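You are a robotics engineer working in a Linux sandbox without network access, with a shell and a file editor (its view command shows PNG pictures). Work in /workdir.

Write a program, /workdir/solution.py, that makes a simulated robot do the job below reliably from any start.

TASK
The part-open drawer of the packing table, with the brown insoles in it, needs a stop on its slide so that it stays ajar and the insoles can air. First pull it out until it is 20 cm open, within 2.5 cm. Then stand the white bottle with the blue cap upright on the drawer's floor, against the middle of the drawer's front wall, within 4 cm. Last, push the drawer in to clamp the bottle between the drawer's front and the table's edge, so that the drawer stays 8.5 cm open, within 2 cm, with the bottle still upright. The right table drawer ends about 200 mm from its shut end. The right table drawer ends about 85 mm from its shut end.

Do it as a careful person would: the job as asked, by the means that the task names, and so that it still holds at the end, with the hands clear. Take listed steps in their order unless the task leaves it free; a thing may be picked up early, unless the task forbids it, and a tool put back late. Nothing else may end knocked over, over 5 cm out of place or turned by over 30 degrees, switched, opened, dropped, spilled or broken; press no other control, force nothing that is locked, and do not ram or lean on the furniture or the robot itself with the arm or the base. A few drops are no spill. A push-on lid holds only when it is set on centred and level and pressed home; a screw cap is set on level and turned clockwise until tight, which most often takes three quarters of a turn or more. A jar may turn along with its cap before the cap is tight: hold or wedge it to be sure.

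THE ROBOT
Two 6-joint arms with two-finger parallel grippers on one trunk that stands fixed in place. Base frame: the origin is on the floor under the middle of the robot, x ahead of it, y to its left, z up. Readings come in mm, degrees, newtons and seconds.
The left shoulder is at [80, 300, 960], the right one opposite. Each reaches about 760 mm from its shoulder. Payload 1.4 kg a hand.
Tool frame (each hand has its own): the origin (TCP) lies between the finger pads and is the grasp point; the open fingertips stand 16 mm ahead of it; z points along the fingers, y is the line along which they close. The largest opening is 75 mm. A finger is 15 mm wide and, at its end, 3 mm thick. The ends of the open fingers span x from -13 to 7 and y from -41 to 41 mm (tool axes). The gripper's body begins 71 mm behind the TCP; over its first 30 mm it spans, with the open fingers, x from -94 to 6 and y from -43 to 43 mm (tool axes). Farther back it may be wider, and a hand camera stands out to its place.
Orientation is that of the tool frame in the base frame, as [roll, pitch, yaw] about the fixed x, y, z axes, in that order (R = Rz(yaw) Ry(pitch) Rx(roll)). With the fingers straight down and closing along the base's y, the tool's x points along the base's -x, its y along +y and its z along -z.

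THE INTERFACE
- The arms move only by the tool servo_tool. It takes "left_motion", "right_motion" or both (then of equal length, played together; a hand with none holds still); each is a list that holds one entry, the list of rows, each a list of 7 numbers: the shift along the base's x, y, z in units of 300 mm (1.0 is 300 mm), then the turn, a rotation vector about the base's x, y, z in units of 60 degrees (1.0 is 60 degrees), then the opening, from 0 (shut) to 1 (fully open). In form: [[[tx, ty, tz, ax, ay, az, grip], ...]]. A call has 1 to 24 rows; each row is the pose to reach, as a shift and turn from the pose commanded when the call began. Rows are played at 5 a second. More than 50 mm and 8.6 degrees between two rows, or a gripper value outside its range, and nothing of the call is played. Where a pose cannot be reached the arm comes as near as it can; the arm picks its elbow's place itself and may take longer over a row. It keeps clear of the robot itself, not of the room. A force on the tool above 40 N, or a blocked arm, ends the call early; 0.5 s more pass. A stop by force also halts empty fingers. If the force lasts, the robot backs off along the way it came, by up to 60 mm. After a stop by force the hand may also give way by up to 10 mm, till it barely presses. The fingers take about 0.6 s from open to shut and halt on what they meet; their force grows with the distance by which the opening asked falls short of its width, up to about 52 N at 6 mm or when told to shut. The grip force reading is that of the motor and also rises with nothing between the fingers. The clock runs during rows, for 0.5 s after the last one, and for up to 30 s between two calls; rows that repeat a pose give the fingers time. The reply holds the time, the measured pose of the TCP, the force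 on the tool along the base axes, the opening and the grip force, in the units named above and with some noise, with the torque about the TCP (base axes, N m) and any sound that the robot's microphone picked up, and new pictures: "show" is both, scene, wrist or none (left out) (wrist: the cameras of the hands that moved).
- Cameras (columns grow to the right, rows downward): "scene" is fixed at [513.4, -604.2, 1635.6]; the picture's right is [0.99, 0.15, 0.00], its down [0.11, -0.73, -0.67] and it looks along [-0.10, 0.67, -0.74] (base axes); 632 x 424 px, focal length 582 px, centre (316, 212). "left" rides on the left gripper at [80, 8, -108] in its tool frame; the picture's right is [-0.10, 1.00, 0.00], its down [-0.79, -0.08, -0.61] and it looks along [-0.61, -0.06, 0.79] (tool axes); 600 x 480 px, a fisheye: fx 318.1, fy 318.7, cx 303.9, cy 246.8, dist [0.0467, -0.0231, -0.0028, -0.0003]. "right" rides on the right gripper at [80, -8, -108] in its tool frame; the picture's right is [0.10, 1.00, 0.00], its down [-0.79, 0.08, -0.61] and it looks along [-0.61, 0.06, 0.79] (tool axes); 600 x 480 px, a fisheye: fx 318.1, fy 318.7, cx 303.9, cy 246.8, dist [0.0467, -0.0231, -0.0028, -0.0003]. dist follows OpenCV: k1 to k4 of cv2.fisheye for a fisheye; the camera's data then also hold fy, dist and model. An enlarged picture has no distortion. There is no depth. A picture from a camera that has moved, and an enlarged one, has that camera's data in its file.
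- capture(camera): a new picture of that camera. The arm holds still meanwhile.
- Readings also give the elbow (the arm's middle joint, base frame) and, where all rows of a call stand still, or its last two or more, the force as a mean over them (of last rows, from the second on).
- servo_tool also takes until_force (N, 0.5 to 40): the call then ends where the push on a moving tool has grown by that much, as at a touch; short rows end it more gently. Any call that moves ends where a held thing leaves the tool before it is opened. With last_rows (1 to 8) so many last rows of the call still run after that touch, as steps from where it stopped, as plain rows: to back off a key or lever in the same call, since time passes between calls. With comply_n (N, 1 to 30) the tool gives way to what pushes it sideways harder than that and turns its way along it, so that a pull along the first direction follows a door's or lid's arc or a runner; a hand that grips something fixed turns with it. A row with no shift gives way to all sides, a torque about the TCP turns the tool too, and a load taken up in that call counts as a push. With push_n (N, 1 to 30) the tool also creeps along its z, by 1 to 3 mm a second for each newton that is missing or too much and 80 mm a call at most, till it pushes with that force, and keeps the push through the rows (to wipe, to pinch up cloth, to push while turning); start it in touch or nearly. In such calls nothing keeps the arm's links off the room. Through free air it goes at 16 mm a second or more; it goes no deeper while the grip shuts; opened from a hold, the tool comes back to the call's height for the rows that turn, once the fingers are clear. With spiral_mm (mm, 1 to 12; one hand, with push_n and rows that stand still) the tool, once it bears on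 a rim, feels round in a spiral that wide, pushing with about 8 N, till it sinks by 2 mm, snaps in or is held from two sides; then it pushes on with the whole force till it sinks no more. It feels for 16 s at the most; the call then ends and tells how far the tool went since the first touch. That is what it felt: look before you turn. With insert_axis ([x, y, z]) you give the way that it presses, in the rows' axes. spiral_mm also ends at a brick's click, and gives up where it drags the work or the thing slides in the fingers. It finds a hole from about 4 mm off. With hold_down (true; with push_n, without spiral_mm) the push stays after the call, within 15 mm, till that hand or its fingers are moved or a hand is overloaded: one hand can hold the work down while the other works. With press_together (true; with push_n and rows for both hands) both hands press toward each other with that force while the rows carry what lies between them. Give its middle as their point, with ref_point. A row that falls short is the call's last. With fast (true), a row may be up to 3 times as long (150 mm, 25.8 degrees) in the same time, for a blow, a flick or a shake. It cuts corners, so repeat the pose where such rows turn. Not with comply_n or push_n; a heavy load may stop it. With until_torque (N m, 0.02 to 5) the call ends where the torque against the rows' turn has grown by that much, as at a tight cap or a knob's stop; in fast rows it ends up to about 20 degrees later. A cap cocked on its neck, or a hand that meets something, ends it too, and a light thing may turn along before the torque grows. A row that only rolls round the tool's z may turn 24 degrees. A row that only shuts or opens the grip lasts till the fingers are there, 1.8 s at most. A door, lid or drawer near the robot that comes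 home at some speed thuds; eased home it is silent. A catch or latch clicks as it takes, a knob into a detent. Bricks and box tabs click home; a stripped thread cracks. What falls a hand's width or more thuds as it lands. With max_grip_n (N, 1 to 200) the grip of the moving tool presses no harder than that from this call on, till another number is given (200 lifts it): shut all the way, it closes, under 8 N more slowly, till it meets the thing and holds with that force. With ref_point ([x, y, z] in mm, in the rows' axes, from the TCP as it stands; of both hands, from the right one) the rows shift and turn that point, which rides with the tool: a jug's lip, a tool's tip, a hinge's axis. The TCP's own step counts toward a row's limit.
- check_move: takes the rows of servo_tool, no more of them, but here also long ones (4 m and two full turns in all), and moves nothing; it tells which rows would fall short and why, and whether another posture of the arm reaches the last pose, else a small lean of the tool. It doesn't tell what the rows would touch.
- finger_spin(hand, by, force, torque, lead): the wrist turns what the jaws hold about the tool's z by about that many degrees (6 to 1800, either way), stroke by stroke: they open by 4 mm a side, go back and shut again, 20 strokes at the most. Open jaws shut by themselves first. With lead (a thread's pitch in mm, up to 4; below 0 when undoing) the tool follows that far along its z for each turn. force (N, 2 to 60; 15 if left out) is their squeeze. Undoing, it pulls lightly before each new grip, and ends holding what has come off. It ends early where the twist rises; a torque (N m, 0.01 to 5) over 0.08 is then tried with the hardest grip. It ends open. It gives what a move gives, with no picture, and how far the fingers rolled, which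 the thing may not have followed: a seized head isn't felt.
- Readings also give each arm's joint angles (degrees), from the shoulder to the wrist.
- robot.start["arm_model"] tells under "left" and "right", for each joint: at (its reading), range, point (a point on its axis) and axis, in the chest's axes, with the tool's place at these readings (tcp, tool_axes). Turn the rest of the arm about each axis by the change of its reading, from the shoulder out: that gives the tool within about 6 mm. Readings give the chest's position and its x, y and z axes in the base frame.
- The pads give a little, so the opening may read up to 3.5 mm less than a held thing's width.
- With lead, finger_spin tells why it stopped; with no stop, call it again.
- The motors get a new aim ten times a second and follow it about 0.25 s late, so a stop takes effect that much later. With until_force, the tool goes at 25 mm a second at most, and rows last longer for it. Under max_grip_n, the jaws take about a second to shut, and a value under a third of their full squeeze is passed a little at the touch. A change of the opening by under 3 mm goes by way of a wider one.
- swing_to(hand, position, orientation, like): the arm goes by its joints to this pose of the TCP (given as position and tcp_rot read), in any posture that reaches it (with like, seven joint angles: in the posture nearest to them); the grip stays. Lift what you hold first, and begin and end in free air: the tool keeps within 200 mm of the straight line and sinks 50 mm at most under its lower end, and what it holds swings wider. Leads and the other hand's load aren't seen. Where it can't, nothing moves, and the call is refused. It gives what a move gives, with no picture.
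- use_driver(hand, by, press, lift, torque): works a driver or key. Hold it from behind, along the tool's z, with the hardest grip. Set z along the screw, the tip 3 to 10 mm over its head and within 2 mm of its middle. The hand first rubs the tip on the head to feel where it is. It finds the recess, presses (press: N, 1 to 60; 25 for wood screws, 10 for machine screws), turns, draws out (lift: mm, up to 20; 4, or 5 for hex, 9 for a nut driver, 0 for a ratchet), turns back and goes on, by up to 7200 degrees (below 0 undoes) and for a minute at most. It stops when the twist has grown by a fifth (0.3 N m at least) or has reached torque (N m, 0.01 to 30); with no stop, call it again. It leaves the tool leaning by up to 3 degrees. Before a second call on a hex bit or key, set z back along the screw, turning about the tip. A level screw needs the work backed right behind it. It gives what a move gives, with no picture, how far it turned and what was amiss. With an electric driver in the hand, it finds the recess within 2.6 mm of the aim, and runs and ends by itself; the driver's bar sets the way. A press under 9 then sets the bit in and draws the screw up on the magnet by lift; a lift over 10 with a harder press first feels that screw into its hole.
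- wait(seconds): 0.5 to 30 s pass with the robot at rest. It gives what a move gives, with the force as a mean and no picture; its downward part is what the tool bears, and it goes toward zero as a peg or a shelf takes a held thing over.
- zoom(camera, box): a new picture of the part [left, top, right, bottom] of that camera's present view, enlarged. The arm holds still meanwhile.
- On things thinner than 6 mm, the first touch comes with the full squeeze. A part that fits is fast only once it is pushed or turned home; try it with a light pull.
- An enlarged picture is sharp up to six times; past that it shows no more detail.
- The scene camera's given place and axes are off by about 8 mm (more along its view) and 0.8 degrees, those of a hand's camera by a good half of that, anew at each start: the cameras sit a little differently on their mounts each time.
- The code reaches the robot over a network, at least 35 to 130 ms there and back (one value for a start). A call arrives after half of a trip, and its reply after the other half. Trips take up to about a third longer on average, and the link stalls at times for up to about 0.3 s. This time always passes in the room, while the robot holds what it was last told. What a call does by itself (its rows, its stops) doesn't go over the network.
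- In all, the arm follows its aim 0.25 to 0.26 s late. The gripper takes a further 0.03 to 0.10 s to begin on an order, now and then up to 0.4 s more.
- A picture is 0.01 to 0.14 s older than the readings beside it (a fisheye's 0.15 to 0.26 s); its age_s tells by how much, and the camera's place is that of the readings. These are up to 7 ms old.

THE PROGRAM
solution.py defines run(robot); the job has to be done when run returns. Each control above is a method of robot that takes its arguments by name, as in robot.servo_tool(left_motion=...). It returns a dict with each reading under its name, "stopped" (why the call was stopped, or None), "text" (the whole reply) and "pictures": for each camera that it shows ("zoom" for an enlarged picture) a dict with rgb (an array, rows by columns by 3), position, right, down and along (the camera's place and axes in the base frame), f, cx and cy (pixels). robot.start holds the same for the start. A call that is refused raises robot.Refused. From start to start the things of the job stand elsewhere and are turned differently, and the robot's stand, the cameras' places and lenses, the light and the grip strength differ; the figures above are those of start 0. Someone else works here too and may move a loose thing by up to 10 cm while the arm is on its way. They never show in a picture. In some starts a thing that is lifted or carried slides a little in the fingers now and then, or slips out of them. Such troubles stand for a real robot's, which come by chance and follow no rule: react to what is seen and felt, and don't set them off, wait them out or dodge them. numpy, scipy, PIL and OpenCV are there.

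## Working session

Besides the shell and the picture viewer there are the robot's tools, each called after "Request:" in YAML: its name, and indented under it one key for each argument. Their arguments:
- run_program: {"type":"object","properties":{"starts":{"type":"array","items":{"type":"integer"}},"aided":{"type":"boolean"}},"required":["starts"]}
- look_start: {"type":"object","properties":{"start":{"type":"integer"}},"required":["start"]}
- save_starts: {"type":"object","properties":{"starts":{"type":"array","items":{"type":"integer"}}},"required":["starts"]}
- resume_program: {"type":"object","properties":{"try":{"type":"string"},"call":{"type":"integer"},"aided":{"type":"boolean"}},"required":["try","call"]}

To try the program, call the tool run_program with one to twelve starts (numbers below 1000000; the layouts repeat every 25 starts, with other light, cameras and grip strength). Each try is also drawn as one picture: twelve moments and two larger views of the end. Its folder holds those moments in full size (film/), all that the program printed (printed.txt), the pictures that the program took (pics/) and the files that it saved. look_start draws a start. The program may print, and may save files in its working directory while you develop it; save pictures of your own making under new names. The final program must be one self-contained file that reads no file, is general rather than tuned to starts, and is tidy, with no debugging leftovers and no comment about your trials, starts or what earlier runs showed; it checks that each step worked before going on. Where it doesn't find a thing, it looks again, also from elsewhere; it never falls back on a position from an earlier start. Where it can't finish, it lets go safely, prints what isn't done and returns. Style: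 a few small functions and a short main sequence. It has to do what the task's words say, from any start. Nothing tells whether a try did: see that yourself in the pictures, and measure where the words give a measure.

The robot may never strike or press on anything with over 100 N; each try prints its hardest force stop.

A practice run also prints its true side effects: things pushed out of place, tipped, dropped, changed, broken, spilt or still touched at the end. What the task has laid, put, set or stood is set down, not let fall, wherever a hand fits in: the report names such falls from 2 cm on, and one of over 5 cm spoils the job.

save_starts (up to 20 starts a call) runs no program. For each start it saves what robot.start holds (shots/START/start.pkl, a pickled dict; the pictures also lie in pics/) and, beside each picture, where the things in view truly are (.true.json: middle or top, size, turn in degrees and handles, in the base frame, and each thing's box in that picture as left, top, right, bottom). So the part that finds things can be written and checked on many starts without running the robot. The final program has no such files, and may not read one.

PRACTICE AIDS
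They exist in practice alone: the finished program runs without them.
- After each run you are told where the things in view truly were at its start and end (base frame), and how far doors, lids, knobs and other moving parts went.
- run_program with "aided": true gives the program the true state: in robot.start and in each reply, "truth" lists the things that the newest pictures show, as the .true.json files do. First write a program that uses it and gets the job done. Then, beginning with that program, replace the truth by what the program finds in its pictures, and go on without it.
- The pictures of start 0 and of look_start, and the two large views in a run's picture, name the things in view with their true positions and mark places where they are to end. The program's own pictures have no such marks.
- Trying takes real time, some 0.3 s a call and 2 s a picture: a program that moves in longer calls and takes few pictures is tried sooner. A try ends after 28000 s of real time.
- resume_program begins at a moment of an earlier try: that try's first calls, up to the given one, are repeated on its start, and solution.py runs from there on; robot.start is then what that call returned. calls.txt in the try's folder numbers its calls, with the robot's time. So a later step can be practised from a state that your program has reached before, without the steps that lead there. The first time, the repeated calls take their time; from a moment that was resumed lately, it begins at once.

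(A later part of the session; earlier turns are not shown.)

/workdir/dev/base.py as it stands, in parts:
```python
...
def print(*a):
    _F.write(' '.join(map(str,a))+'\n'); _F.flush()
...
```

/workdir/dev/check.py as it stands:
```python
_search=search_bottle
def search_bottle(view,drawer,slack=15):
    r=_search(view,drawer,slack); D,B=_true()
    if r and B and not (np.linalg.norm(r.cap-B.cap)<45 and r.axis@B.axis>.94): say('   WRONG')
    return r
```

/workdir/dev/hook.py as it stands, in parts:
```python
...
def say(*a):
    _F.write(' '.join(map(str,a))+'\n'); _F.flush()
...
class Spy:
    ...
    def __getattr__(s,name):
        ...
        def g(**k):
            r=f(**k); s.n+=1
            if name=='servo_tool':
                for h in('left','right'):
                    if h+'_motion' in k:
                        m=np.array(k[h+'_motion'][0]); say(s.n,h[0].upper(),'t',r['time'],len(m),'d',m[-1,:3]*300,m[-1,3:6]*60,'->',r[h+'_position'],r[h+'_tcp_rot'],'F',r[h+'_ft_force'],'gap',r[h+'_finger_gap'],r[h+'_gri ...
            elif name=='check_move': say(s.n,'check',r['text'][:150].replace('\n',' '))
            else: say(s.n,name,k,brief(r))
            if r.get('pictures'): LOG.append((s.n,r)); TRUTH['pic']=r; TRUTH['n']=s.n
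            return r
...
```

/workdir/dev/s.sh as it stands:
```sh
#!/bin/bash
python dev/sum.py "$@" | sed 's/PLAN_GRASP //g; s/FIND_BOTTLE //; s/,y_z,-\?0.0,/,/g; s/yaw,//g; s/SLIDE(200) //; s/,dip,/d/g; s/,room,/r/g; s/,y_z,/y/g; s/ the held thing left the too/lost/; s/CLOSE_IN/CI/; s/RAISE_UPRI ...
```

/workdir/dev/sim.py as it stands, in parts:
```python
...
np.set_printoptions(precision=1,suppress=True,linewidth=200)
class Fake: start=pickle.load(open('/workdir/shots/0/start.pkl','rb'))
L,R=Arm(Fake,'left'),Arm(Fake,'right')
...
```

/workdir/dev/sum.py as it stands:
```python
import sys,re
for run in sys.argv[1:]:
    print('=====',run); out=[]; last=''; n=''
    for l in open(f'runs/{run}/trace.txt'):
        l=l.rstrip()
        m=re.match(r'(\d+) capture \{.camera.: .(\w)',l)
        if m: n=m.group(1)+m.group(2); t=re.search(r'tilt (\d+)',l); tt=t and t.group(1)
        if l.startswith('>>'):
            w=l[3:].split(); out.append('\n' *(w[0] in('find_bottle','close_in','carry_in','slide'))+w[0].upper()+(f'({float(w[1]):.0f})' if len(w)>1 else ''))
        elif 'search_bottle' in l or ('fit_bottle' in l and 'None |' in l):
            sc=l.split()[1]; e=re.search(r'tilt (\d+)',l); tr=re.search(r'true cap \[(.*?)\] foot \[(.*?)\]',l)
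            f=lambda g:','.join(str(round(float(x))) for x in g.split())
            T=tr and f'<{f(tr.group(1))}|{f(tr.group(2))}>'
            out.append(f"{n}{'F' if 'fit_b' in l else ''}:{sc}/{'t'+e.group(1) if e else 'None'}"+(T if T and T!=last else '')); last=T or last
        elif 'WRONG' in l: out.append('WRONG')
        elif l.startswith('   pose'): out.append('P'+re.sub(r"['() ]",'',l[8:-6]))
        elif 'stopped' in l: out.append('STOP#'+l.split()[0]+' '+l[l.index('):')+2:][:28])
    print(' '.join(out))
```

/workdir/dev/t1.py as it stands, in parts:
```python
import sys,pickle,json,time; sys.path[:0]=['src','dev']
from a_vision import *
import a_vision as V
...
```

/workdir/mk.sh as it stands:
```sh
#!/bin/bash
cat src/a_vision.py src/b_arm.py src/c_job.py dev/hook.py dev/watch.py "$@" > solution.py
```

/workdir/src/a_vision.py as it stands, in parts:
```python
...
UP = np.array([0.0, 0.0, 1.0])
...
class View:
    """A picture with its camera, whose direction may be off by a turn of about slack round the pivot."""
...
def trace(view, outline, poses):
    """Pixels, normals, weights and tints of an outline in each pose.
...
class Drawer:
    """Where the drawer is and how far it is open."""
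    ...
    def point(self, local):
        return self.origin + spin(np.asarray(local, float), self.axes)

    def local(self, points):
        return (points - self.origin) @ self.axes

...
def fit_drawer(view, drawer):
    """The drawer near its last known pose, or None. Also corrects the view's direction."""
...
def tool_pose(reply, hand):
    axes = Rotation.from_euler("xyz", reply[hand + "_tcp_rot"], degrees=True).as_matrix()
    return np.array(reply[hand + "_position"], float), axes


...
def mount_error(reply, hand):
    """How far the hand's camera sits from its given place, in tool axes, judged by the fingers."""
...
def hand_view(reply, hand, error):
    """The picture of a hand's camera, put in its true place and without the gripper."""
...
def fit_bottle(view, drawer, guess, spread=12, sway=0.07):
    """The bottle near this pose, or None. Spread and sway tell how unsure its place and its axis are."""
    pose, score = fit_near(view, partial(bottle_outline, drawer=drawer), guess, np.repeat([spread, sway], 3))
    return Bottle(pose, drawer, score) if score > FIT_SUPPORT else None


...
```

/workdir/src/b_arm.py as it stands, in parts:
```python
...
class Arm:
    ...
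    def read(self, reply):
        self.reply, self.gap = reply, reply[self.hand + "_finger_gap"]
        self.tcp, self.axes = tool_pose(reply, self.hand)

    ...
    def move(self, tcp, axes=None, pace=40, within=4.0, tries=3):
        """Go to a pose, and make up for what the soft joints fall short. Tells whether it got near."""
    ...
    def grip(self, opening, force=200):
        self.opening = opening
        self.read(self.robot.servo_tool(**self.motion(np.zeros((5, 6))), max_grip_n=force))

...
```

View /workdir/pics/a.png

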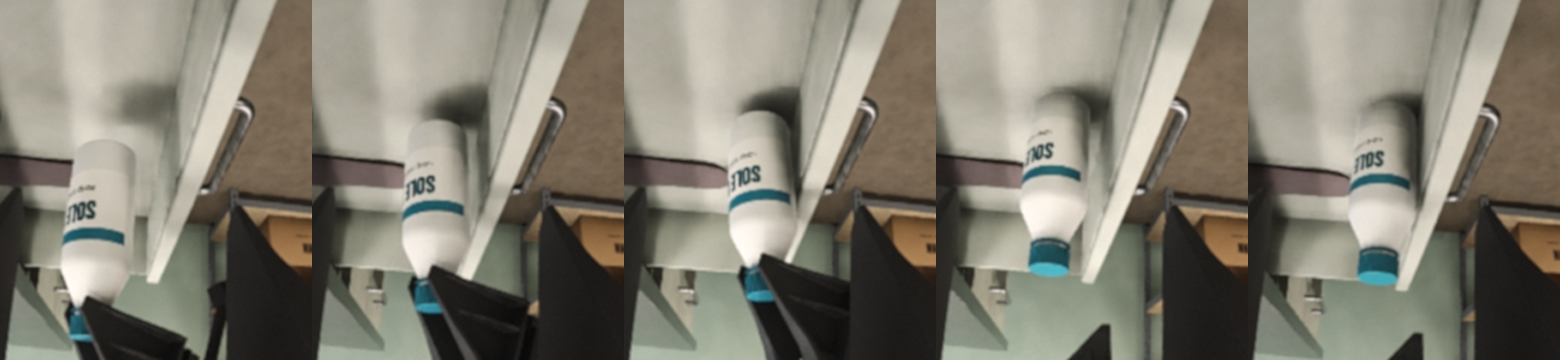

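```bash
cd /workdir && cat > dev/off.py <<'E'
import sys,json,cv2,pickle,numpy as np
exec(''.join(open(f'/workdir/src/{f}.py').read() for f in('a_vision','b_arm','c_job')))
np.set_printoptions(precision=1,suppress=True,linewidth=200)
S=pickle.load(open('/workdir/shots/0/start.pkl','rb'))
def load(run,name):
    j=json.load(open(f'runs/{run}/pics/{name}.json')); j['rgb']=cv2.imread(f'runs/{run}/pics/{name}.png')[...,::-1].copy(); return j
def reply(run,name,gap=75):
    h=name[4:]; p=load(run,name); t0,a0=tool_pose(S,h); v0=View(S['pictures'][h]); v=View(p)
    ax=v.axes@v0.axes.T@a0; tcp=v.place-ax@a0.T@(v0.place-t0)
    return {'pictures':{h:p},h+'_position':tcp,h+'_tcp_rot':Rotation.from_matrix(ax).as_euler('xyz',degrees=True),h+'_finger_gap':gap}
def hview(run,name,gap=75):
    h=name[4:]; return hand_view(reply(run,name,gap),h,mount_error(reply(run,'000_'+h),h))
def drawn(v,b,box=(200,40,460,340),k=1.3):
    im=cv2.resize(v.rgb[box[1]:box[3],box[0]:box[2],::-1],None,fx=k,fy=k,interpolation=cv2.INTER_CUBIC)
    if b:
        px,_,sh,_=trace(v,partial(bottle_outline,drawer=b.drawer),np.r_[b.cap,b.axis])
        for p in px[0][sh[0]>.2]: cv2.circle(im,tuple(((p-box[:2]+.5)*k).astype(int)),1,(0,0,255),-1)
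    return im
E
cat > dev/o1.py <<'E'
exec(open('dev/off.py').read())
run='026_start110'; v=hview(run,'053_right'); d=fit_drawer(v,Drawer([423,80,704,0,200])); print(d.pose); ims=[]
for n,x,z,sway in(('053',60,195,.18),('057',45,181,.06),('059',33,174,.04),('063',30,171,.04)):
    w=hview(run,n+'_right'); w.place,w.axes=v.place,v.axes
    for dx,dy,dz in((0,0,0),(4,5,4),(-4,-5,-4),(0,8,-6)):
      for s in (sway,.18)[:1+(sway<.1 and dx==dy==0)]:
        b=fit_bottle(w,d,np.r_[d.point([x+dx,dy,z+dz]),UP],8,s); print(n,s,b and (round(b.score,2),d.local(b.cap),d.local(b.foot)))
        if dx==dy==0 and s==sway: ims.append(drawn(w,b))
cv2.imwrite('pics/a.png',np.hstack(ims))
E
python dev/o1.py
```

```text
[425.5  80.  703.1   0.  199.4]
053 0.18 (np.float64(0.26), array([ 59.4,  -1.5, 208.6]), array([62.6,  0.2, 55.7]))
053 0.18 (np.float64(0.26), array([ 59.8,   1.8, 208.2]), array([62.6, -0.1, 55.3]))
053 0.18 (np.float64(0.27), array([ 59.1,  -3.4, 209. ]), array([62.6, -0. , 56.1]))
053 0.18 (np.float64(0.25), array([ 60.1,   5. , 207.1]), array([62.8,  0.6, 54.2]))
057 0.06 (np.float64(0.27), array([ 37.1,   1.5, 183.5]), array([46.2,  1.9, 30.8]))
057 0.18 (np.float64(0.27), array([ 37. ,   1.3, 183.6]), array([46.4,  1.7, 30.9]))
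057 0.06 (np.float64(0.27), array([ 37.3,   2.9, 183. ]), array([46.2,  2.3, 30.2]))
057 0.06 (np.float64(0.27), array([ 37.1,  -0.3, 184. ]), array([46.3,  1.5, 31.3]))
057 0.06 (np.float64(0.27), array([ 37.4,   6.4, 181.3]), array([46.1,  3.5, 28.5]))
059 0.04 (np.float64(0.25), array([ 28.8,  -1.2, 175.5]), array([36.6,  0. , 22.7]))
059 0.18 (np.float64(0.23), array([ 28.4,  -6.9, 181.5]), array([ 31.8, -37.5,  31.6]))
059 0.04 (np.float64(0.25), array([ 28.9,   0.3, 174.9]), array([36.4,  0.5, 22.1]))
059 0.04 (np.float64(0.21), array([ 27.8, -12.7, 183. ]), array([ 29. , -16.4,  30.1]))
059 0.04 (np.float64(0.25), array([ 28.9,   3.4, 173.7]), array([36.1,  1.6, 20.8]))
063 0.04 (np.float64(0.24), array([ 24.5,  -2.4, 174.5]), array([28.3, -2.1, 21.6]))
063 0.18 (np.float64(0.26), array([ 23.8,  -5.6, 178.4]), array([ 33. , -33.1,  28.2]))
063 0.04 (np.float64(0.25), array([ 24.7,  -2.7, 175.1]), array([28.5, -4.3, 22.1]))
063 0.04 (np.float64(0.24), array([ 24.1,  -9.3, 177.6]), array([ 30. , -11.6,  24.8]))
063 0.04 (np.float64(0.22), array([ 24.5,   1.6, 172.8]), array([27.9,  0.2, 19.9]))
```

View /workdir/pics/a.png

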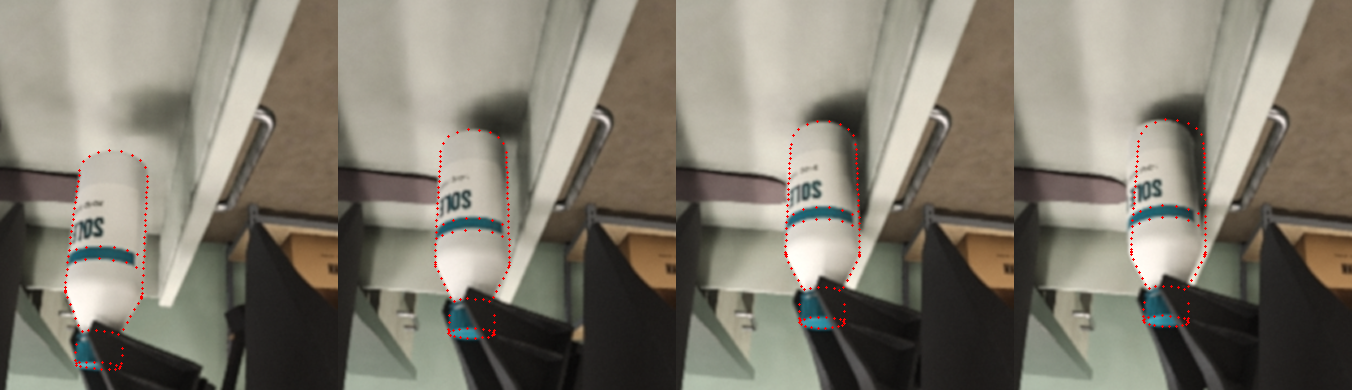

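```bash
cd /workdir && cat > dev/drop2.py <<'E'
# deliberate drop while moving, during the first carry
_carry=carry_in; _DROPS=[1]
def carry_in(arm,drawer,on_table):
    if not _DROPS[0]: return _carry(arm,drawer,on_table)
    _DROPS[0]-=1; rng=np.random.default_rng(int(abs(arm.tcp).sum()*1000)+SEED)
    a=arm.tcp+30*UP; b=np.r_[drawer.point([70,0,0])[:2],a[2]+10]
    arm.move(a,pace=20,within=10,tries=2); way=b-arm.tcp; n=int(np.linalg.norm(way)/20)+1; k=int(rng.integers(*SPAN))
    rows=[[*map(float,way*(i+1)/n/300),0,0,0,.6 if i>=k else 0] for i in range(min(n,k+3))]
    say('>> DROP',k); arm.read(arm.robot.servo_tool(**{arm.hand+'_motion':[rows]})); arm.grip(.7); arm.grip(0)
SEED=2; SPAN=(1,6)
E
./mk.sh dev/drop2.py dev/check.py
```

```text
(no output)
```

Request:
run_program:
  starts: [2,3,7,8,12,21,38,42]
  aided: true

```text
start 2: the program ran to its end; ended at 425 s after 268 calls; force stops 0; side effects: none; picture: runs/028_start2/film.png
truly, at the start (base frame, mm): right table drawer middle [609.0, 80.0, 732.0], slid to 140.0 (shut 0.0, open 340.0); sole wash bottle middle [661.0, 36.0, 919.0], turned 149.0 degrees; right insole middle [645.0, 199.0, 709.0], turned -92.0 degrees; right insole middle [651.0, 201.0, 706.0], turned -89.0 degrees; emergency stop button middle [679.0, -522.0, 929.0], slid to 0.0 (shut 0.0, open 8.0); lid middle [661.0, 36.0, 993.0], turned 149.0 degrees; red stop button middle [679.0, -588.0, 912.0], slid to -0.0 (shut 0.0, open 4.0); green start button middle [679.0, -636.0, 912.0], slid to -0.0 (shut 0.0, open 4.0)
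truly, at the end (base frame, mm): right table drawer middle [665.0, 80.0, 732.0], slid to 84.2 (shut 0.0, open 340.0); sole wash bottle middle [570.0, 76.0, 783.0], turned 158.0 degrees; lid middle [570.0, 76.0, 858.0], turned 158.0 degrees; emergency stop button middle [679.0, -522.0, 929.0], slid to 0.0 (shut 0.0, open 8.0); right insole middle [701.0, 199.0, 709.0], turned -92.0 degrees; right insole middle [707.0, 201.0, 706.0], turned -89.0 degrees; red stop button middle [679.0, -588.0, 912.0], slid to -0.0 (shut 0.0, open 4.0); green start button middle [679.0, -636.0, 912.0], slid to -0.0 (shut 0.0, open 4.0)
truly, parts that move: right table drawer slides from 0 (shut) to 340 (open) mm: 140 at the start, 84.2 to 200.9 on the way, 84.2 at the end; emergency stop button slides from 0 (shut) to 8 (open) mm: 0 at the start, 0 to 0 on the way, 0 at the end; red stop button slides from 0 (shut) to 4 (open) mm: -0 at the start, -0 to -0 on the way, -0 at the end; green start button slides from 0 (shut) to 4 (open) mm: -0 at the start, -0 to -0 on the way, -0 at the end; detector power button slides from 0 (shut) to 3 (open) mm: -0 at the start, -0 to -0 on the way, -0 at the end; small right shoe strap turns from 0 (shut) to 47 (open) degrees: 22 at the start, 22 to 22 on the way, 22 at the end; small right shoe tongue turns from 0 (shut) to -55 (open) degrees: -50 at the start, -50 to -50 on the way, -50 at the end; small right shoe strap middle turns from 0 (shut) to 43 (open) degrees: 17.9 at the start, 17.9 to 17.9 on the way, 17.9 at the end

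start 3: the program ran to its end; ended at 179 s after 114 calls; force stops 0; side effects: none; picture: runs/028_start3/film.png
truly, at the start (base frame, mm): right table drawer middle [659.0, 80.0, 732.0], slid to 140.0 (shut 0.0, open 340.0); sole wash bottle middle [701.0, 23.0, 919.0], turned -157.0 degrees; inside of the right drawer top [733.0, 80.0, 704.0], turned -90.0 degrees; right insole middle [695.0, 199.0, 709.0], turned -92.0 degrees; right insole middle [701.0, 201.0, 706.0], turned -89.0 degrees; emergency stop button middle [729.0, -522.0, 929.0], slid to 0.0 (shut 0.0, open 8.0); lid middle [701.0, 23.0, 993.0], turned -157.0 degrees; red stop button middle [729.0, -588.0, 912.0], slid to -0.0 (shut 0.0, open 4.0)
truly, at the end (base frame, mm): right table drawer middle [714.0, 80.0, 732.0], slid to 84.6 (shut 0.0, open 340.0); sole wash bottle middle [621.0, 84.0, 783.0], turned 179.0 degrees; lid middle [619.0, 84.0, 858.0], turned 179.0 degrees; emergency stop button middle [729.0, -522.0, 929.0], slid to 0.0 (shut 0.0, open 8.0); right insole middle [750.0, 199.0, 709.0], turned -92.0 degrees; right insole middle [757.0, 201.0, 706.0], turned -89.0 degrees; red stop button middle [729.0, -588.0, 912.0], slid to -0.0 (shut 0.0, open 4.0)
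truly, parts that move: right table drawer slides from 0 (shut) to 340 (open) mm: 140 at the start, 84.6 to 196.7 on the way, 84.6 at the end; emergency stop button slides from 0 (shut) to 8 (open) mm: 0 at the start, 0 to 0 on the way, 0 at the end; red stop button slides from 0 (shut) to 4 (open) mm: -0 at the start, -0 to -0 on the way, -0 at the end; detector power button slides from 0 (shut) to 3 (open) mm: -0 at the start, -0 to -0 on the way, -0 at the end; small right shoe strap turns from 0 (shut) to 47 (open) degrees: 22 at the start, 22 to 22 on the way, 22 at the end; small right shoe strap middle turns from 0 (shut) to 43 (open) degrees: 17.9 at the start, 17.9 to 17.9 on the way, 17.9 at the end; small right shoe tongue turns from 0 (shut) to -55 (open) degrees: -50 at the start, -50 to -50 on the way, -50 at the end; small right shoe strap root turns from 0 (shut) to 33 (open) degrees: 8 at the start, 8 to 8 on the way, 8 at the end

start 7: the program ran to its end; ended at 171 s after 106 calls; force stops 0; side effects: none; picture: runs/028_start7/film.png
truly, at the start (base frame, mm): right table drawer middle [659.0, 80.0, 732.0], slid to 140.0 (shut 0.0, open 340.0); sole wash bottle middle [692.0, 19.0, 919.0], turned 125.0 degrees; inside of the right drawer top [733.0, 80.0, 704.0], turned -90.0 degrees; right insole middle [695.0, 199.0, 709.0], turned -92.0 degrees; right insole middle [701.0, 201.0, 706.0], turned -89.0 degrees; emergency stop button middle [729.0, -522.0, 929.0], slid to 0.0 (shut 0.0, open 8.0); lid middle [692.0, 19.0, 993.0], turned 125.0 degrees; red stop button middle [729.0, -588.0, 912.0], slid to -0.0 (shut 0.0, open 4.0)
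truly, at the end (base frame, mm): right table drawer middle [716.0, 80.0, 732.0], slid to 82.8 (shut 0.0, open 340.0); sole wash bottle middle [621.0, 81.0, 783.0], turned 105.0 degrees; lid middle [621.0, 81.0, 858.0], turned 105.0 degrees; emergency stop button middle [729.0, -522.0, 929.0], slid to 0.0 (shut 0.0, open 8.0); right insole middle [752.0, 199.0, 709.0], turned -92.0 degrees; right insole middle [759.0, 201.0, 706.0], turned -89.0 degrees; red stop button middle [729.0, -588.0, 912.0], slid to -0.0 (shut 0.0, open 4.0)
truly, parts that move: right table drawer slides from 0 (shut) to 340 (open) mm: 140 at the start, 82.8 to 197.5 on the way, 82.8 at the end; emergency stop button slides from 0 (shut) to 8 (open) mm: 0 at the start, 0 to 0 on the way, 0 at the end; red stop button slides from 0 (shut) to 4 (open) mm: -0 at the start, -0 to -0 on the way, -0 at the end; detector power button slides from 0 (shut) to 3 (open) mm: -0 at the start, -0 to -0 on the way, -0 at the end; small right shoe strap turns from 0 (shut) to 47 (open) degrees: 22 at the start, 22 to 22 on the way, 22 at the end; small right shoe strap middle turns from 0 (shut) to 43 (open) degrees: 17.9 at the start, 17.9 to 17.9 on the way, 17.9 at the end; small right shoe tongue turns from 0 (shut) to -55 (open) degrees: -50 at the start, -50 to -50 on the way, -50 at the end; small right shoe strap root turns from 0 (shut) to 33 (open) degrees: 8 at the start, 8 to 8 on the way, 8 at the end

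start 8: the program ran to its end; ended at 173 s after 104 calls; force stops 0; side effects: none; picture: runs/028_start8/film.png
truly, at the start (base frame, mm): right table drawer middle [659.0, 30.0, 732.0], slid to 140.0 (shut 0.0, open 340.0); sole wash bottle middle [717.0, -8.0, 919.0], turned -168.0 degrees; right insole middle [695.0, 149.0, 709.0], turned -92.0 degrees; right insole middle [701.0, 151.0, 706.0], turned -89.0 degrees; emergency stop button middle [729.0, -572.0, 929.0], slid to 0.0 (shut 0.0, open 8.0); lid middle [717.0, -8.0, 993.0], turned -168.0 degrees
truly, at the end (base frame, mm): right table drawer middle [714.0, 30.0, 732.0], slid to 84.6 (shut 0.0, open 340.0); sole wash bottle middle [621.0, 22.0, 783.0], turned -178.0 degrees; lid middle [619.0, 21.0, 858.0], turned -178.0 degrees; right insole middle [750.0, 149.0, 709.0], turned -92.0 degrees; right insole middle [757.0, 151.0, 706.0], turned -89.0 degrees; emergency stop button middle [729.0, -572.0, 929.0], slid to 0.0 (shut 0.0, open 8.0)
truly, parts that move: right table drawer slides from 0 (shut) to 340 (open) mm: 140 at the start, 84.6 to 199.8 on the way, 84.6 at the end; emergency stop button slides from 0 (shut) to 8 (open) mm: 0 at the start, 0 to 0 on the way, 0 at the end; detector power button slides from 0 (shut) to 3 (open) mm: -0 at the start, -0 to -0 on the way, -0 at the end; small right shoe strap turns from 0 (shut) to 47 (open) degrees: 22 at the start, 22 to 22 on the way, 22 at the end; small right shoe strap middle turns from 0 (shut) to 43 (open) degrees: 17.9 at the start, 17.9 to 17.9 on the way, 17.9 at the end

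start 12: the program ran to its end; ended at 178 s after 112 calls; force stops 0; side effects: none; picture: runs/028_start12/film.png
truly, at the start (base frame, mm): right table drawer middle [609.0, 30.0, 732.0], slid to 140.0 (shut 0.0, open 340.0); sole wash bottle middle [666.0, -41.0, 919.0], turned 175.0 degrees; right insole middle [645.0, 149.0, 709.0], turned -92.0 degrees; right insole middle [651.0, 151.0, 706.0], turned -89.0 degrees; lid middle [666.0, -41.0, 993.0], turned 175.0 degrees; emergency stop button middle [679.0, -572.0, 929.0], slid to 0.0 (shut 0.0, open 8.0); red stop button middle [679.0, -638.0, 912.0], slid to -0.0 (shut 0.0, open 4.0)
truly, at the end (base frame, mm): right table drawer middle [665.0, 30.0, 732.0], slid to 84.2 (shut 0.0, open 340.0); sole wash bottle middle [570.0, 37.0, 783.0], turned -141.0 degrees; lid middle [570.0, 37.0, 858.0], turned -141.0 degrees; right insole middle [701.0, 149.0, 709.0], turned -92.0 degrees; right insole middle [707.0, 151.0, 706.0], turned -89.0 degrees; emergency stop button middle [679.0, -572.0, 929.0], slid to 0.0 (shut 0.0, open 8.0); red stop button middle [679.0, -638.0, 912.0], slid to -0.0 (shut 0.0, open 4.0)
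truly, parts that move: right table drawer slides from 0 (shut) to 340 (open) mm: 140 at the start, 84.1 to 202.3 on the way, 84.2 at the end; emergency stop button slides from 0 (shut) to 8 (open) mm: 0 at the start, 0 to 0 on the way, 0 at the end; red stop button slides from 0 (shut) to 4 (open) mm: -0 at the start, -0 to -0 on the way, -0 at the end; detector power button slides from 0 (shut) to 3 (open) mm: -0 at the start, -0 to -0 on the way, -0 at the end; small right shoe strap turns from 0 (shut) to 47 (open) degrees: 22 at the start, 22 to 22 on the way, 22 at the end; small right shoe strap middle turns from 0 (shut) to 43 (open) degrees: 17.9 at the start, 17.9 to 17.9 on the way, 17.9 at the end; small right shoe strap root turns from 0 (shut) to 33 (open) degrees: 8 at the start, 8 to 8 on the way, 8 at the end

start 21: the program ran to its end; ended at 176 s after 116 calls; force stops 0; side effects: none; picture: runs/028_start21/film.png
truly, at the start (base frame, mm): right table drawer middle [609.0, -20.0, 732.0], slid to 140.0 (shut 0.0, open 340.0); sole wash bottle middle [656.0, -88.0, 919.0], turned 98.0 degrees; lid middle [656.0, -88.0, 993.0], turned 98.0 degrees; right insole middle [645.0, 99.0, 709.0], turned -92.0 degrees; right insole middle [651.0, 101.0, 706.0], turned -89.0 degrees; emergency stop button middle [679.0, -622.0, 929.0], slid to 0.0 (shut 0.0, open 8.0); left insole middle [752.0, -129.0, 706.0], turned -90.0 degrees
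truly, at the end (base frame, mm): right table drawer middle [666.0, -20.0, 732.0], slid to 82.8 (shut 0.0, open 340.0); sole wash bottle middle [571.0, -7.0, 783.0], turned 105.0 degrees; inside of the right drawer top [740.0, -20.0, 704.0], turned -90.0 degrees; lid middle [571.0, -7.0, 858.0], turned 105.0 degrees; right insole middle [702.0, 99.0, 709.0], turned -92.0 degrees; right insole middle [709.0, 101.0, 706.0], turned -89.0 degrees; emergency stop button middle [679.0, -622.0, 929.0], slid to 0.0 (shut 0.0, open 8.0)
truly, parts that move: right table drawer slides from 0 (shut) to 340 (open) mm: 140 at the start, 82.8 to 200.4 on the way, 82.8 at the end; emergency stop button slides from 0 (shut) to 8 (open) mm: 0 at the start, 0 to 0 on the way, 0 at the end; detector power button slides from 0 (shut) to 3 (open) mm: -0 at the start, -0 to -0 on the way, -0 at the end; small right shoe strap turns from 0 (shut) to 47 (open) degrees: 22 at the start, 22 to 22 on the way, 22 at the end; small right shoe strap root turns from 0 (shut) to 33 (open) degrees: 8 at the start, 8 to 8 on the way, 8 at the end

start 38: the program ran to its end; ended at 346 s after 219 calls; force stops 0; side effects: none; picture: runs/028_start38/film.png
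truly, at the start (base frame, mm): right table drawer middle [659.0, 30.0, 732.0], slid to 140.0 (shut 0.0, open 340.0); sole wash bottle middle [708.0, -46.0, 919.0], turned 161.0 degrees; right insole middle [695.0, 149.0, 709.0], turned -92.0 degrees; right insole middle [701.0, 151.0, 706.0], turned -89.0 degrees; lid middle [708.0, -46.0, 993.0], turned 161.0 degrees; emergency stop button middle [729.0, -572.0, 929.0], slid to 0.0 (shut 0.0, open 8.0)
truly, at the end (base frame, mm): right table drawer middle [714.0, 30.0, 732.0], slid to 84.7 (shut 0.0, open 340.0); sole wash bottle middle [620.0, 19.0, 783.0], turned -146.0 degrees; inside of the right drawer top [788.0, 30.0, 704.0], turned -90.0 degrees; lid middle [620.0, 19.0, 858.0], turned -146.0 degrees; right insole middle [750.0, 149.0, 709.0], turned -92.0 degrees; emergency stop button middle [729.0, -572.0, 929.0], slid to 0.0 (shut 0.0, open 8.0); right insole middle [757.0, 151.0, 706.0], turned -89.0 degrees
truly, parts that move: right table drawer slides from 0 (shut) to 340 (open) mm: 140 at the start, 84.7 to 201.6 on the way, 84.7 at the end; emergency stop button slides from 0 (shut) to 8 (open) mm: 0 at the start, 0 to 0 on the way, 0 at the end; detector power button slides from 0 (shut) to 3 (open) mm: -0 at the start, -0 to -0 on the way, -0 at the end; small right shoe strap turns from 0 (shut) to 47 (open) degrees: 22 at the start, 22 to 22 on the way, 22 at the end; small right shoe strap middle turns from 0 (shut) to 43 (open) degrees: 17.9 at the start, 17.9 to 17.9 on the way, 17.9 at the end; small right shoe strap root turns from 0 (shut) to 33 (open) degrees: 8 at the start, 8 to 8 on the way, 8 at the end

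start 42: the program ran to its end; ended at 167 s after 105 calls; force stops 0; side effects: wash bottle was dropped, not set down; sole wash bottle was let fall 13 cm into its place; picture: runs/028_start42/film.png
truly, at the start (base frame, mm): right table drawer middle [609.0, -20.0, 732.0], slid to 140.0 (shut 0.0, open 340.0); sole wash bottle middle [660.0, -42.0, 919.0], turned 112.0 degrees; right insole middle [645.0, 99.0, 709.0], turned -92.0 degrees; right insole middle [651.0, 101.0, 706.0], turned -89.0 degrees; lid middle [660.0, -42.0, 993.0], turned 112.0 degrees; emergency stop button middle [679.0, -622.0, 929.0], slid to 0.0 (shut 0.0, open 8.0); left insole middle [752.0, -129.0, 706.0], turned -90.0 degrees
truly, at the end (base frame, mm): right table drawer middle [666.0, -20.0, 732.0], slid to 82.8 (shut 0.0, open 340.0); sole wash bottle middle [571.0, -24.0, 783.0], turned 165.0 degrees; inside of the right drawer top [740.0, -20.0, 704.0], turned -90.0 degrees; lid middle [571.0, -24.0, 858.0], turned 165.0 degrees; right insole middle [702.0, 99.0, 709.0], turned -92.0 degrees; right insole middle [709.0, 101.0, 706.0], turned -89.0 degrees; emergency stop button middle [679.0, -622.0, 929.0], slid to 0.0 (shut 0.0, open 8.0)
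truly, parts that move: right table drawer slides from 0 (shut) to 340 (open) mm: 140 at the start, 82.8 to 200 on the way, 82.8 at the end; emergency stop button slides from 0 (shut) to 8 (open) mm: 0 at the start, 0 to 0 on the way, 0 at the end; detector power button slides from 0 (shut) to 3 (open) mm: -0 at the start, -0 to -0 on the way, -0 at the end; small right shoe strap turns from 0 (shut) to 47 (open) degrees: 22 at the start, 22 to 22 on the way, 22 at the end; small right shoe tongue turns from 0 (shut) to -55 (open) degrees: -50 at the start, -50 to -50 on the way, -50 at the end; small right shoe strap middle turns from 0 (shut) to 43 (open) degrees: 17.9 at the start, 17.9 to 17.9 on the way, 17.9 at the end; small right shoe strap root turns from 0 (shut) to 33 (open) degrees: 8 at the start, 8 to 8 on the way, 8 at the end
```

```bash
cd /workdir && cp keep/clean2.py solution.py; M=22 W=230 dev/s.sh 028_start{2,3,7,8,12,21,38,42}
```

```text
===== 028_start2
44s:0.42/t0<189,-21,289|189,-21,136> Pleft,-20d30r136 
CI 48l:0.43/t1 Pleft,-20d30r134 
CARRY LOWER(19) 86rF:0.08/None<68,-11,153|68,-11,0> NO 
92s:0.37/t1 Pleft,-20d30r16 
CI 95l:0.4/t1 Pleft,-30d30r16 
CARRY_IN 
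116s:0.35/t1<87,-11,153|87,-11,0> Pleft,-20d30r15 
CI 119l:0.43/t0 Pleft,-20d30r17 
CARRY LOWER(20) NO 
161s:0.39/t1<62,-12,153|62,-12,0> Pleft,-30d30r16 
CI 163l:0.4/t1 Pleft,-30d30r16 
CARRY LOWER(22) 206rF:0.04/None<90,-20,153|90,-20,0> NO 
212s:0.35/t1 Pleft,-30d30r17 
CI 214l:0.42/t0 Pleft,-30d30r17 
CARRY LOWER(26) YES 
SLIDE(85) YES
===== 028_start3
46s:0.36/t52<1,-39,114|120,-23,20> Pleft,5d68y-0.03r-1 
CI 49l:0.35/t52 Pleft,14d57y0.12r0 RAISE 
CARRY LOWER(21) YES 
SLIDE(85) YES
===== 028_start7
47s:0.34/t51<8,-36,111|131,-36,20> Pleft,0d59r3 
CI 49l:0.3/t58 Pleft,1d62y0.01r5 RAISE 
CARRY LOWER(21) YES 
SLIDE(85) YES
===== 028_start8
45s:0.39/t1<200,-44,289|200,-44,136> Pright,20d10r101 
CI 48r:0.42/t1 Pright,20d10r111 
CARRY LOWER(18) YES 
SLIDE(85) YES
===== 028_start12
45s:0.29/t53<8,-66,111|131,-68,20> 49r:0.36/t54 Pright,-3d56y-0.03r2 
CI 55r:0.27/t53 Pright,-2d47y-0.02r6 RAISE 
CARRY LOWER(20) YES 
SLIDE(85) YES
===== 028_start21
48s:0.35/t1<210,-76,289|210,-76,136> Pright,20d30r137 
CI 52r:0.36/t5 Pright,20d30r121 
CARRY LOWER(23) YES 
SLIDE(85) YES
===== 028_start38
44s:0.34/t56<9,-71,111|132,-65,21> Pright,3d54y0.03r3 
CI 47r:0.27/t50 Pright,2d50y0.02r3 RAISE 
CARRY LOWER(21) NO 
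91s:0.31/t0<51,4,153|51,4,0> 94r:0.35/t1 Pleft,-30d30r18 
CI 99l:0.41/t1 Pleft,-30d30r20 
CARRY LOWER(19) NO 
149s:0.31/t0<61,-13,153|61,-13,0> 152r:0.31/t0 155r:0.09/None 160l:0.4/t1 Pleft,-20d30r18 
CI 165l:0.44/t0 Pleft,-30d30r17 
CARRY LOWER(25) YES 
SLIDE(85) YES
===== 028_start42
46s:0.34/t49<0,-29,116|118,-23,19> Pright,4d71y0.02r3 
CI 48r:0.36/t51 Pright,2d39y0.03r4 RAISE 
CARRY LOWER(18) YES 
SLIDE(85) YES
```

```bash
cd /workdir && cmp solution.py keep/clean2.py && echo same && wc solution.py && ls runs | tail -15 && cat src/c_job.py
```

```text
same
  872  5407 41885 solution.py
026_start617
026_start718
026_start819
026_start920
027_start110
027_start414
027_start516
028_start12
028_start2
028_start21
028_start3
028_start38
028_start42
028_start7
028_start8


# The job

PULLED, CLAMPED, WIDE_OPEN = 200.0, 85.0, 300.0
GRIP_HEIGHT = 150.0  # the bottle is taken by its cap, which stands out above the drawer's walls
TIPPED = 15.0  # a bottle that leans more than this does not stand
GRASPS = np.array([pointing(yaw, dip) for yaw in range(0, 360, 10) for dip in range(-30, 211, 10)])


class Unfinished(Exception):
    """A step of the job could not be done."""


class Bench:
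    """The two arms and the drawer."""

    def __init__(self, robot):
        self.robot, self.drawer = robot, None
        self.arms = [Arm(robot, "right"), Arm(robot, "left")]

    def scene(self):
        return View(self.robot.capture(camera="scene")["pictures"]["scene"])

    def other(self, arm):
        return self.arms[arm is self.arms[0]]

    def park(self):
        for arm in self.arms:
            arm.park()

    def peer(self, arm):
        """A picture along the inside of the front wall."""
        arm.opening = 1.0
        arm.travel(self.drawer.point([45, arm.side * 170, 205]), pointing(self.drawer.pose[3] - arm.side * 90, 58))
        return arm.look()

    def views(self):
        """Pictures of the drawer and the table from one place after another."""
        self.park()
        yield self.scene()
        for arm in self.arms:
            yield self.peer(arm)
            arm.travel(self.drawer.point([self.drawer.edge - 130, arm.side * 130, 330]), pointing(-arm.side * 25, 40))
            yield arm.look()
            arm.park()


def find_drawer(bench):
    """Find the drawer in the scene picture and confirm it, or else find it, with the hands' cameras."""
    bench.park()
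    for attempt in range(1, 4):
        bench.drawer, confirmed = search_drawer(bench.scene()), False
        for arm in bench.arms:
            seen = fit_drawer(arm.look(), bench.drawer) if bench.drawer else search_drawer(arm.look())
            if seen:
                bench.drawer, confirmed = seen, True
        if confirmed:
            return
        for arm in bench.arms:
            arm.move(arm.home[0] + attempt * np.array([-30, 50 * arm.side, 0]))
    raise Unfinished("the drawer was not found")


def sight_bottle(bench, view, last=None):
    """The bottle anywhere in the view or, with its cap hidden, where it was last seen; else None."""
    drawer = fit_drawer(view, bench.drawer)
    bottle = search_bottle(view, drawer) if drawer else search_bottle(view, bench.drawer, slack=30)
    if drawer and last and not bottle:
        return fit_bottle(view, drawer, np.r_[drawer.point(last.drawer.local(last.cap)), last.axis], 8)
    return bottle


def find_bottle(bench):
    """The first clear sighting of the bottle, else the best one, else None."""
    sightings = []
    for view in bench.views():
        sightings += filter(None, [sight_bottle(bench, view)])
        if sightings and sightings[-1].score > CLEAR_SUPPORT:
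            break
    return max(sightings, key=lambda bottle: bottle.score, default=None)


def rate_poses(arm, drawer, options, cost, route, gap):
    """Add to the cost of each choice of tool axes where the route is cramped or hard for the arm."""
    room = np.min([clearance(drawer, tcp, options, gap) for tcp in route], axis=0)
    cost = cost - 4 * np.minimum(room, 15) - 6 * np.minimum(room, 3)
    cost[(room < -8) | (cost > 150)] = np.inf
    for tcp, most in ((route[-1], np.inf), (route[0], 60), (route[-1] + 80 * UP, 60)):
        left = np.isfinite(cost)
        if left.any():
            cost[left] += np.minimum(arm.strain(np.broadcast_to(tcp, (len(cost), 3))[left], options[left]), most)
    return cost


def slide(bench, opening, press=0):
    """Slide the drawer by its handle to an opening, pressing so far on. Tells whether it is then seen there."""
    ends = np.array([bench.drawer.point(HANDLE), bench.drawer.opened_to(opening - press).point(HANDLE)])
    arm = min(bench.arms, key=lambda arm: np.linalg.norm(ends[0] - arm.home[0]))
    leans = [bench.drawer.axes @ turn([0, -19, 0]) @ pointing(-arm.side * 90, dip) for dip in (73, 83, 63, 93, 53)]
    axes = min(leans, key=lambda axes: arm.strain(ends, np.array([axes, axes])).sum())
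    bench.park()
    arm.opening = 0.55
    arm.travel(ends[0] - 130 * axes[:, 2], axes)
    for attempt in range(4):
        seen = fit_drawer(arm.look(), bench.drawer) or bench.drawer
        if seen is not bench.drawer and abs(seen.opening - opening) < 8:
            bench.drawer = bench.drawer.opened_to(seen.opening)
            arm.park()
            return True
        way = seen.inward * (seen.opening - opening + press)
        arm.move(seen.point(HANDLE), axes, pace=20)
        arm.grip(0)
        begin = arm.tcp
        if 7 < arm.gap < 18:
            arm.move(begin + way, pace=10, tries=2 if press else 3)
            bench.drawer = bench.drawer.opened_to(seen.opening - (arm.tcp - begin) @ seen.inward)
            arm.shift(-12 * unit(way))
        arm.grip(0.55)
        arm.move(arm.tcp - 130 * axes[:, 2], axes, tries=2)
    return False


def pinch(bottle, axes, back=0):
    """Where the tool has the cap in the middle of its pads, or so far back from there."""
    off_shoulder = 3 * bottle.axis * (bottle.tilt > TIPPED)
    return bottle.cap + off_shoulder + 3.5 * axes[..., 0] - back * axes[..., 2]


def jaw_opening(bottle):
    return 0.62 if bottle.tilt > TIPPED else 1.0


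def plan_grasp(arms, bottle, near=None):
    """The arm and the tool axes, if wanted near given ones, that take the cap best, or twice None."""
    drawer, options = bottle.drawer, upon(bottle.axis if bottle.tilt > TIPPED else UP) @ GRASPS
    options = options[(options[:, 2, 2] < 0.05) & (np.abs(options[:, 2, 1]) < 0.6)]
    if near is not None:
        options = options[np.argsort(np.linalg.norm(turn_between(near, options), axis=1))[:40]]
    route = [pinch(bottle, options, back) for back in (100, 60, 30, 0)]
    marks = drawer.local(bottle.cap - np.outer([0, 50, 100], bottle.axis))
    eyes = drawer.local(route[1] + options @ CAMERA)[:, None]
    hidden = 1 - drawer.in_sight(eyes, marks).mean(1) * (bottle.tilt > TIPPED)
    costs = []
    for arm in arms:
        wish = pointing(arm.heading(bottle.cap), 30 + 0.6 * bottle.tilt)[:, 2]
        cost = angle_between(wish, options[..., 2]) + 60 * hidden
        cost = rate_poses(arm, drawer, options, cost, route, 75 * jaw_opening(bottle))
        costs.append(cost + 0.2 * np.linalg.norm(bottle.cap - arm.home[0]))
    arm, option = np.unravel_index(np.argmin(costs), np.shape(costs))
    return (arms[arm], options[option]) if np.isfinite(np.min(costs)) else (None, None)


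def close_in(bench, arm, axes, bottle):
    """Bring the open fingers round the cap, looking on the way. Gives the bottle as last seen, or None."""
    arm.opening = jaw_opening(bottle)
    arm.travel(np.maximum(pinch(bottle, axes, 120), [-np.inf, -np.inf, TRAVEL_HEIGHT]), axes)
    bottle = sight_bottle(bench, arm.look(), bottle)
    axes = bottle and plan_grasp([arm], bottle, axes)[1]
    if axes is None:
        return None
    arm.opening = jaw_opening(bottle)
    for back in (100, 45, 0) if bottle.tilt < TIPPED else (100, 60):
        if not arm.move(pinch(bottle, axes, back), axes, pace=20, within=3):
            return None
        seen = fit_bottle(arm.look(), bottle.drawer, np.r_[bottle.cap, bottle.axis])
        if seen is None and bottle.tilt > TIPPED:
            continue
        if seen is None or np.linalg.norm(seen.cap - bottle.cap) > 30:
            return None
        bottle = seen
    return bottle if arm.move(pinch(bottle, axes), axes, pace=15, within=2, tries=4) else None


def felt_drawer(bench, arm, bottle):
    """The drawer at the height that the arm at the cap reads for it, and whether the bottle is on the table."""
    tilt = np.radians(bottle.tilt * (bottle.tilt > TIPPED))
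    surface = arm.tcp[2] - GRIP_HEIGHT * np.cos(tilt) - RADIUS * np.sin(tilt)
    on_table = surface > bench.drawer.origin[2] + TABLE_TOP / 2
    return Drawer([*bench.drawer.origin[:2], surface - TABLE_TOP * on_table, *bench.drawer.pose[3:]]), on_table


def raise_upright(arm, drawer, bottle, on_table):
    """Raise a tipped bottle by its cap, held so lightly that it swings round and comes to hang."""
    arm.grip(0, force=5)
    x, y, _ = drawer.local((bottle.foot + bottle.cap) / 2)
    place = [max(x, drawer.edge + 30), y, TABLE_TOP] if on_table else [85, np.clip(y, -130, 130), 0]
    begin, end, axes = arm.tcp, drawer.point(place) + (GRIP_HEIGHT + 30) * UP, arm.axes
    rotation = turn_between(axes, pointing(arm.heading(end), 45))
    for part in (0.25, 0.45, 0.65, 0.85, 1):
        if arm.holds():
            shares = [1 - np.cos(part * np.pi / 2)] * 2 + [np.sin(part * np.pi / 2)]
            arm.move(begin + (end - begin) * shares, turn(rotation * part ** 4) @ axes, pace=12, within=10, tries=2)


def carry_in(arm, drawer, on_table):
    """Lift the bottle and take it to hang over the drawer's floor, clear of the walls."""
    route = drawer.point([[70, 0, GRIP_HEIGHT + 45], [45, 0, GRIP_HEIGHT + 25], [RADIUS, 0, GRIP_HEIGHT]])
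    options = turn(np.outer(range(-60, 61, 5), UP)) @ arm.axes
    askew = angle_between(options[..., 1], pointing(arm.heading(route[-1]), 0)[:, 1])
    costs = rate_poses(arm, drawer, options, askew, route, arm.gap)
    axes = options[np.argmin(costs)] if np.isfinite(costs.min()) else arm.axes
    height = route[-1, 2] + (TABLE_TOP + 30 if on_table else 35)
    for pose in (np.r_[arm.tcp[:2], height], arm.axes), (np.r_[route[0, :2], height + 10], axes), (route[0], axes):
        if arm.holds():
            arm.move(*pose, pace=20, within=10, tries=2)


def line_up(bench, arm, drawer):
    """Steer the hanging bottle upright to the front wall by the other hand's camera. Gives its foot's height."""
    watcher = bench.other(arm)
    view = bench.peer(watcher)
    seen = fit_drawer(view, bench.drawer) or bench.drawer
    place, axes, offset = view.place, view.axes, seen.origin - drawer.origin + (CAP_HEIGHT - GRIP_HEIGHT) * UP
    for x, height, sway in ((45, 30, 0.18), (RADIUS + 5, 22, 0.06), (RADIUS, 18, 0.04), (RADIUS, 18, 0.04)):
        view.place, view.axes = place, axes
        guess = np.r_[arm.tcp + offset, UP]
        bottle = fit_bottle(view, seen, guess, 8, sway) or Bottle(guess, seen)
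        offset = (offset + bottle.cap - arm.tcp) / 2
        cap, foot = seen.local(bottle.cap), seen.local(bottle.foot)
        if not arm.holds() or max(abs(cap[0] - x), abs(foot[0] - x)) < 3 and x < RADIUS + 3:
            break
        way = [x - cap[0], -drawer.local(arm.tcp)[1], height - foot[2]]
        arm.move(arm.tcp + drawer.axes @ way, upon(bottle.axis).T @ arm.axes, pace=8, within=3, tries=2)
        view = watcher.look()
    return seen.local(arm.tcp + offset)[2] - CAP_HEIGHT


def lower(arm, height):
    """Go down in ever shorter steps until the floor takes the bottle."""
    floor = arm.tcp[2] - height
    for _ in range(16):
        above = arm.tcp[2] - floor
        step = np.clip(above / 2, 2.5, 10)
        if above < -15 or not arm.holds() or not arm.shift(-step * UP, pace=4):
            return
        if above < 8 and arm.tcp[2] - floor > above - 0.4 * step:
            return


def let_go(arm):
    """Open the fingers, draw them off the cap and park."""
    arm.grip(0.9)
    arm.move(arm.tcp - 30 * arm.axes[:, 2] + 50 * UP, pace=20, tries=1)
    arm.park()


def move_bottle(bench, arm, axes, bottle):
    """Take the bottle and set it down by the front wall. Tells whether it stayed in the hand."""
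    bench.park()
    bottle = close_in(bench, arm, axes, bottle)
    if bottle is None:
        return False
    drawer, on_table = felt_drawer(bench, arm, bottle)
    if bottle.tilt > TIPPED:
        raise_upright(arm, drawer, bottle, on_table)
    arm.grip(0, force=18 if bottle.tilt > TIPPED else 200)
    carry_in(arm, drawer, on_table)
    if arm.holds():
        lower(arm, line_up(bench, arm, drawer))
    held = arm.holds()
    let_go(arm)
    return held


def in_place(bottle):
    x, y, z = bottle.drawer.local(bottle.foot)
    return bottle.tilt < 10 and x < RADIUS + 20 and abs(y) < 28 and abs(z) < 15


def stands(bench, view):
    """Whether the view shows the bottle standing against the middle of the front wall."""
    drawer = fit_drawer(view, bench.drawer)
    bottle = drawer and fit_bottle(view, drawer, np.r_[drawer.point([RADIUS + 5, 0, CAP_HEIGHT]), UP], 8)
    return bool(bottle) and in_place(bottle)


def pull_out(bench):
    """Find the drawer and pull it out to take the bottle."""
    find_drawer(bench)
    if abs(bench.drawer.opening - PULLED) > 15 and not slide(bench, PULLED):
        raise Unfinished("the drawer could not be pulled out")


def stand_bottle(bench):
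    """Take the bottle from wherever it is to the front wall. Tells whether it is then seen standing there."""
    bottle = find_bottle(bench)
    if bottle and in_place(bottle):
        return True
    arm, axes = plan_grasp(bench.arms, bottle) if bottle else (None, None)
    if arm:
        return move_bottle(bench, arm, axes, bottle) and stands(bench, bench.other(arm).look())
    if bench.drawer.opening < WIDE_OPEN - 30 and slide(bench, WIDE_OPEN):  # the table top may cover it
        return stand_bottle(bench)
    raise Unfinished("the bottle is out of sight or out of reach")


def clamp(bench):
    """Push the drawer in against the bottle. Tells whether the bottle is then seen upright in the gap."""
    return slide(bench, CLAMPED, press=10) and any(stands(bench, view) for view in bench.views())


def run(robot):
    bench = Bench(robot)
    try:
        for attempt in range(10):
            pull_out(bench)
            if stand_bottle(bench) and clamp(bench):
                break
        else:
            raise Unfinished("the bottle is not clamped upright in the drawer")
    except (Unfinished, robot.Refused) as reason:
        print("Not done:", reason)
    bench.park()
```

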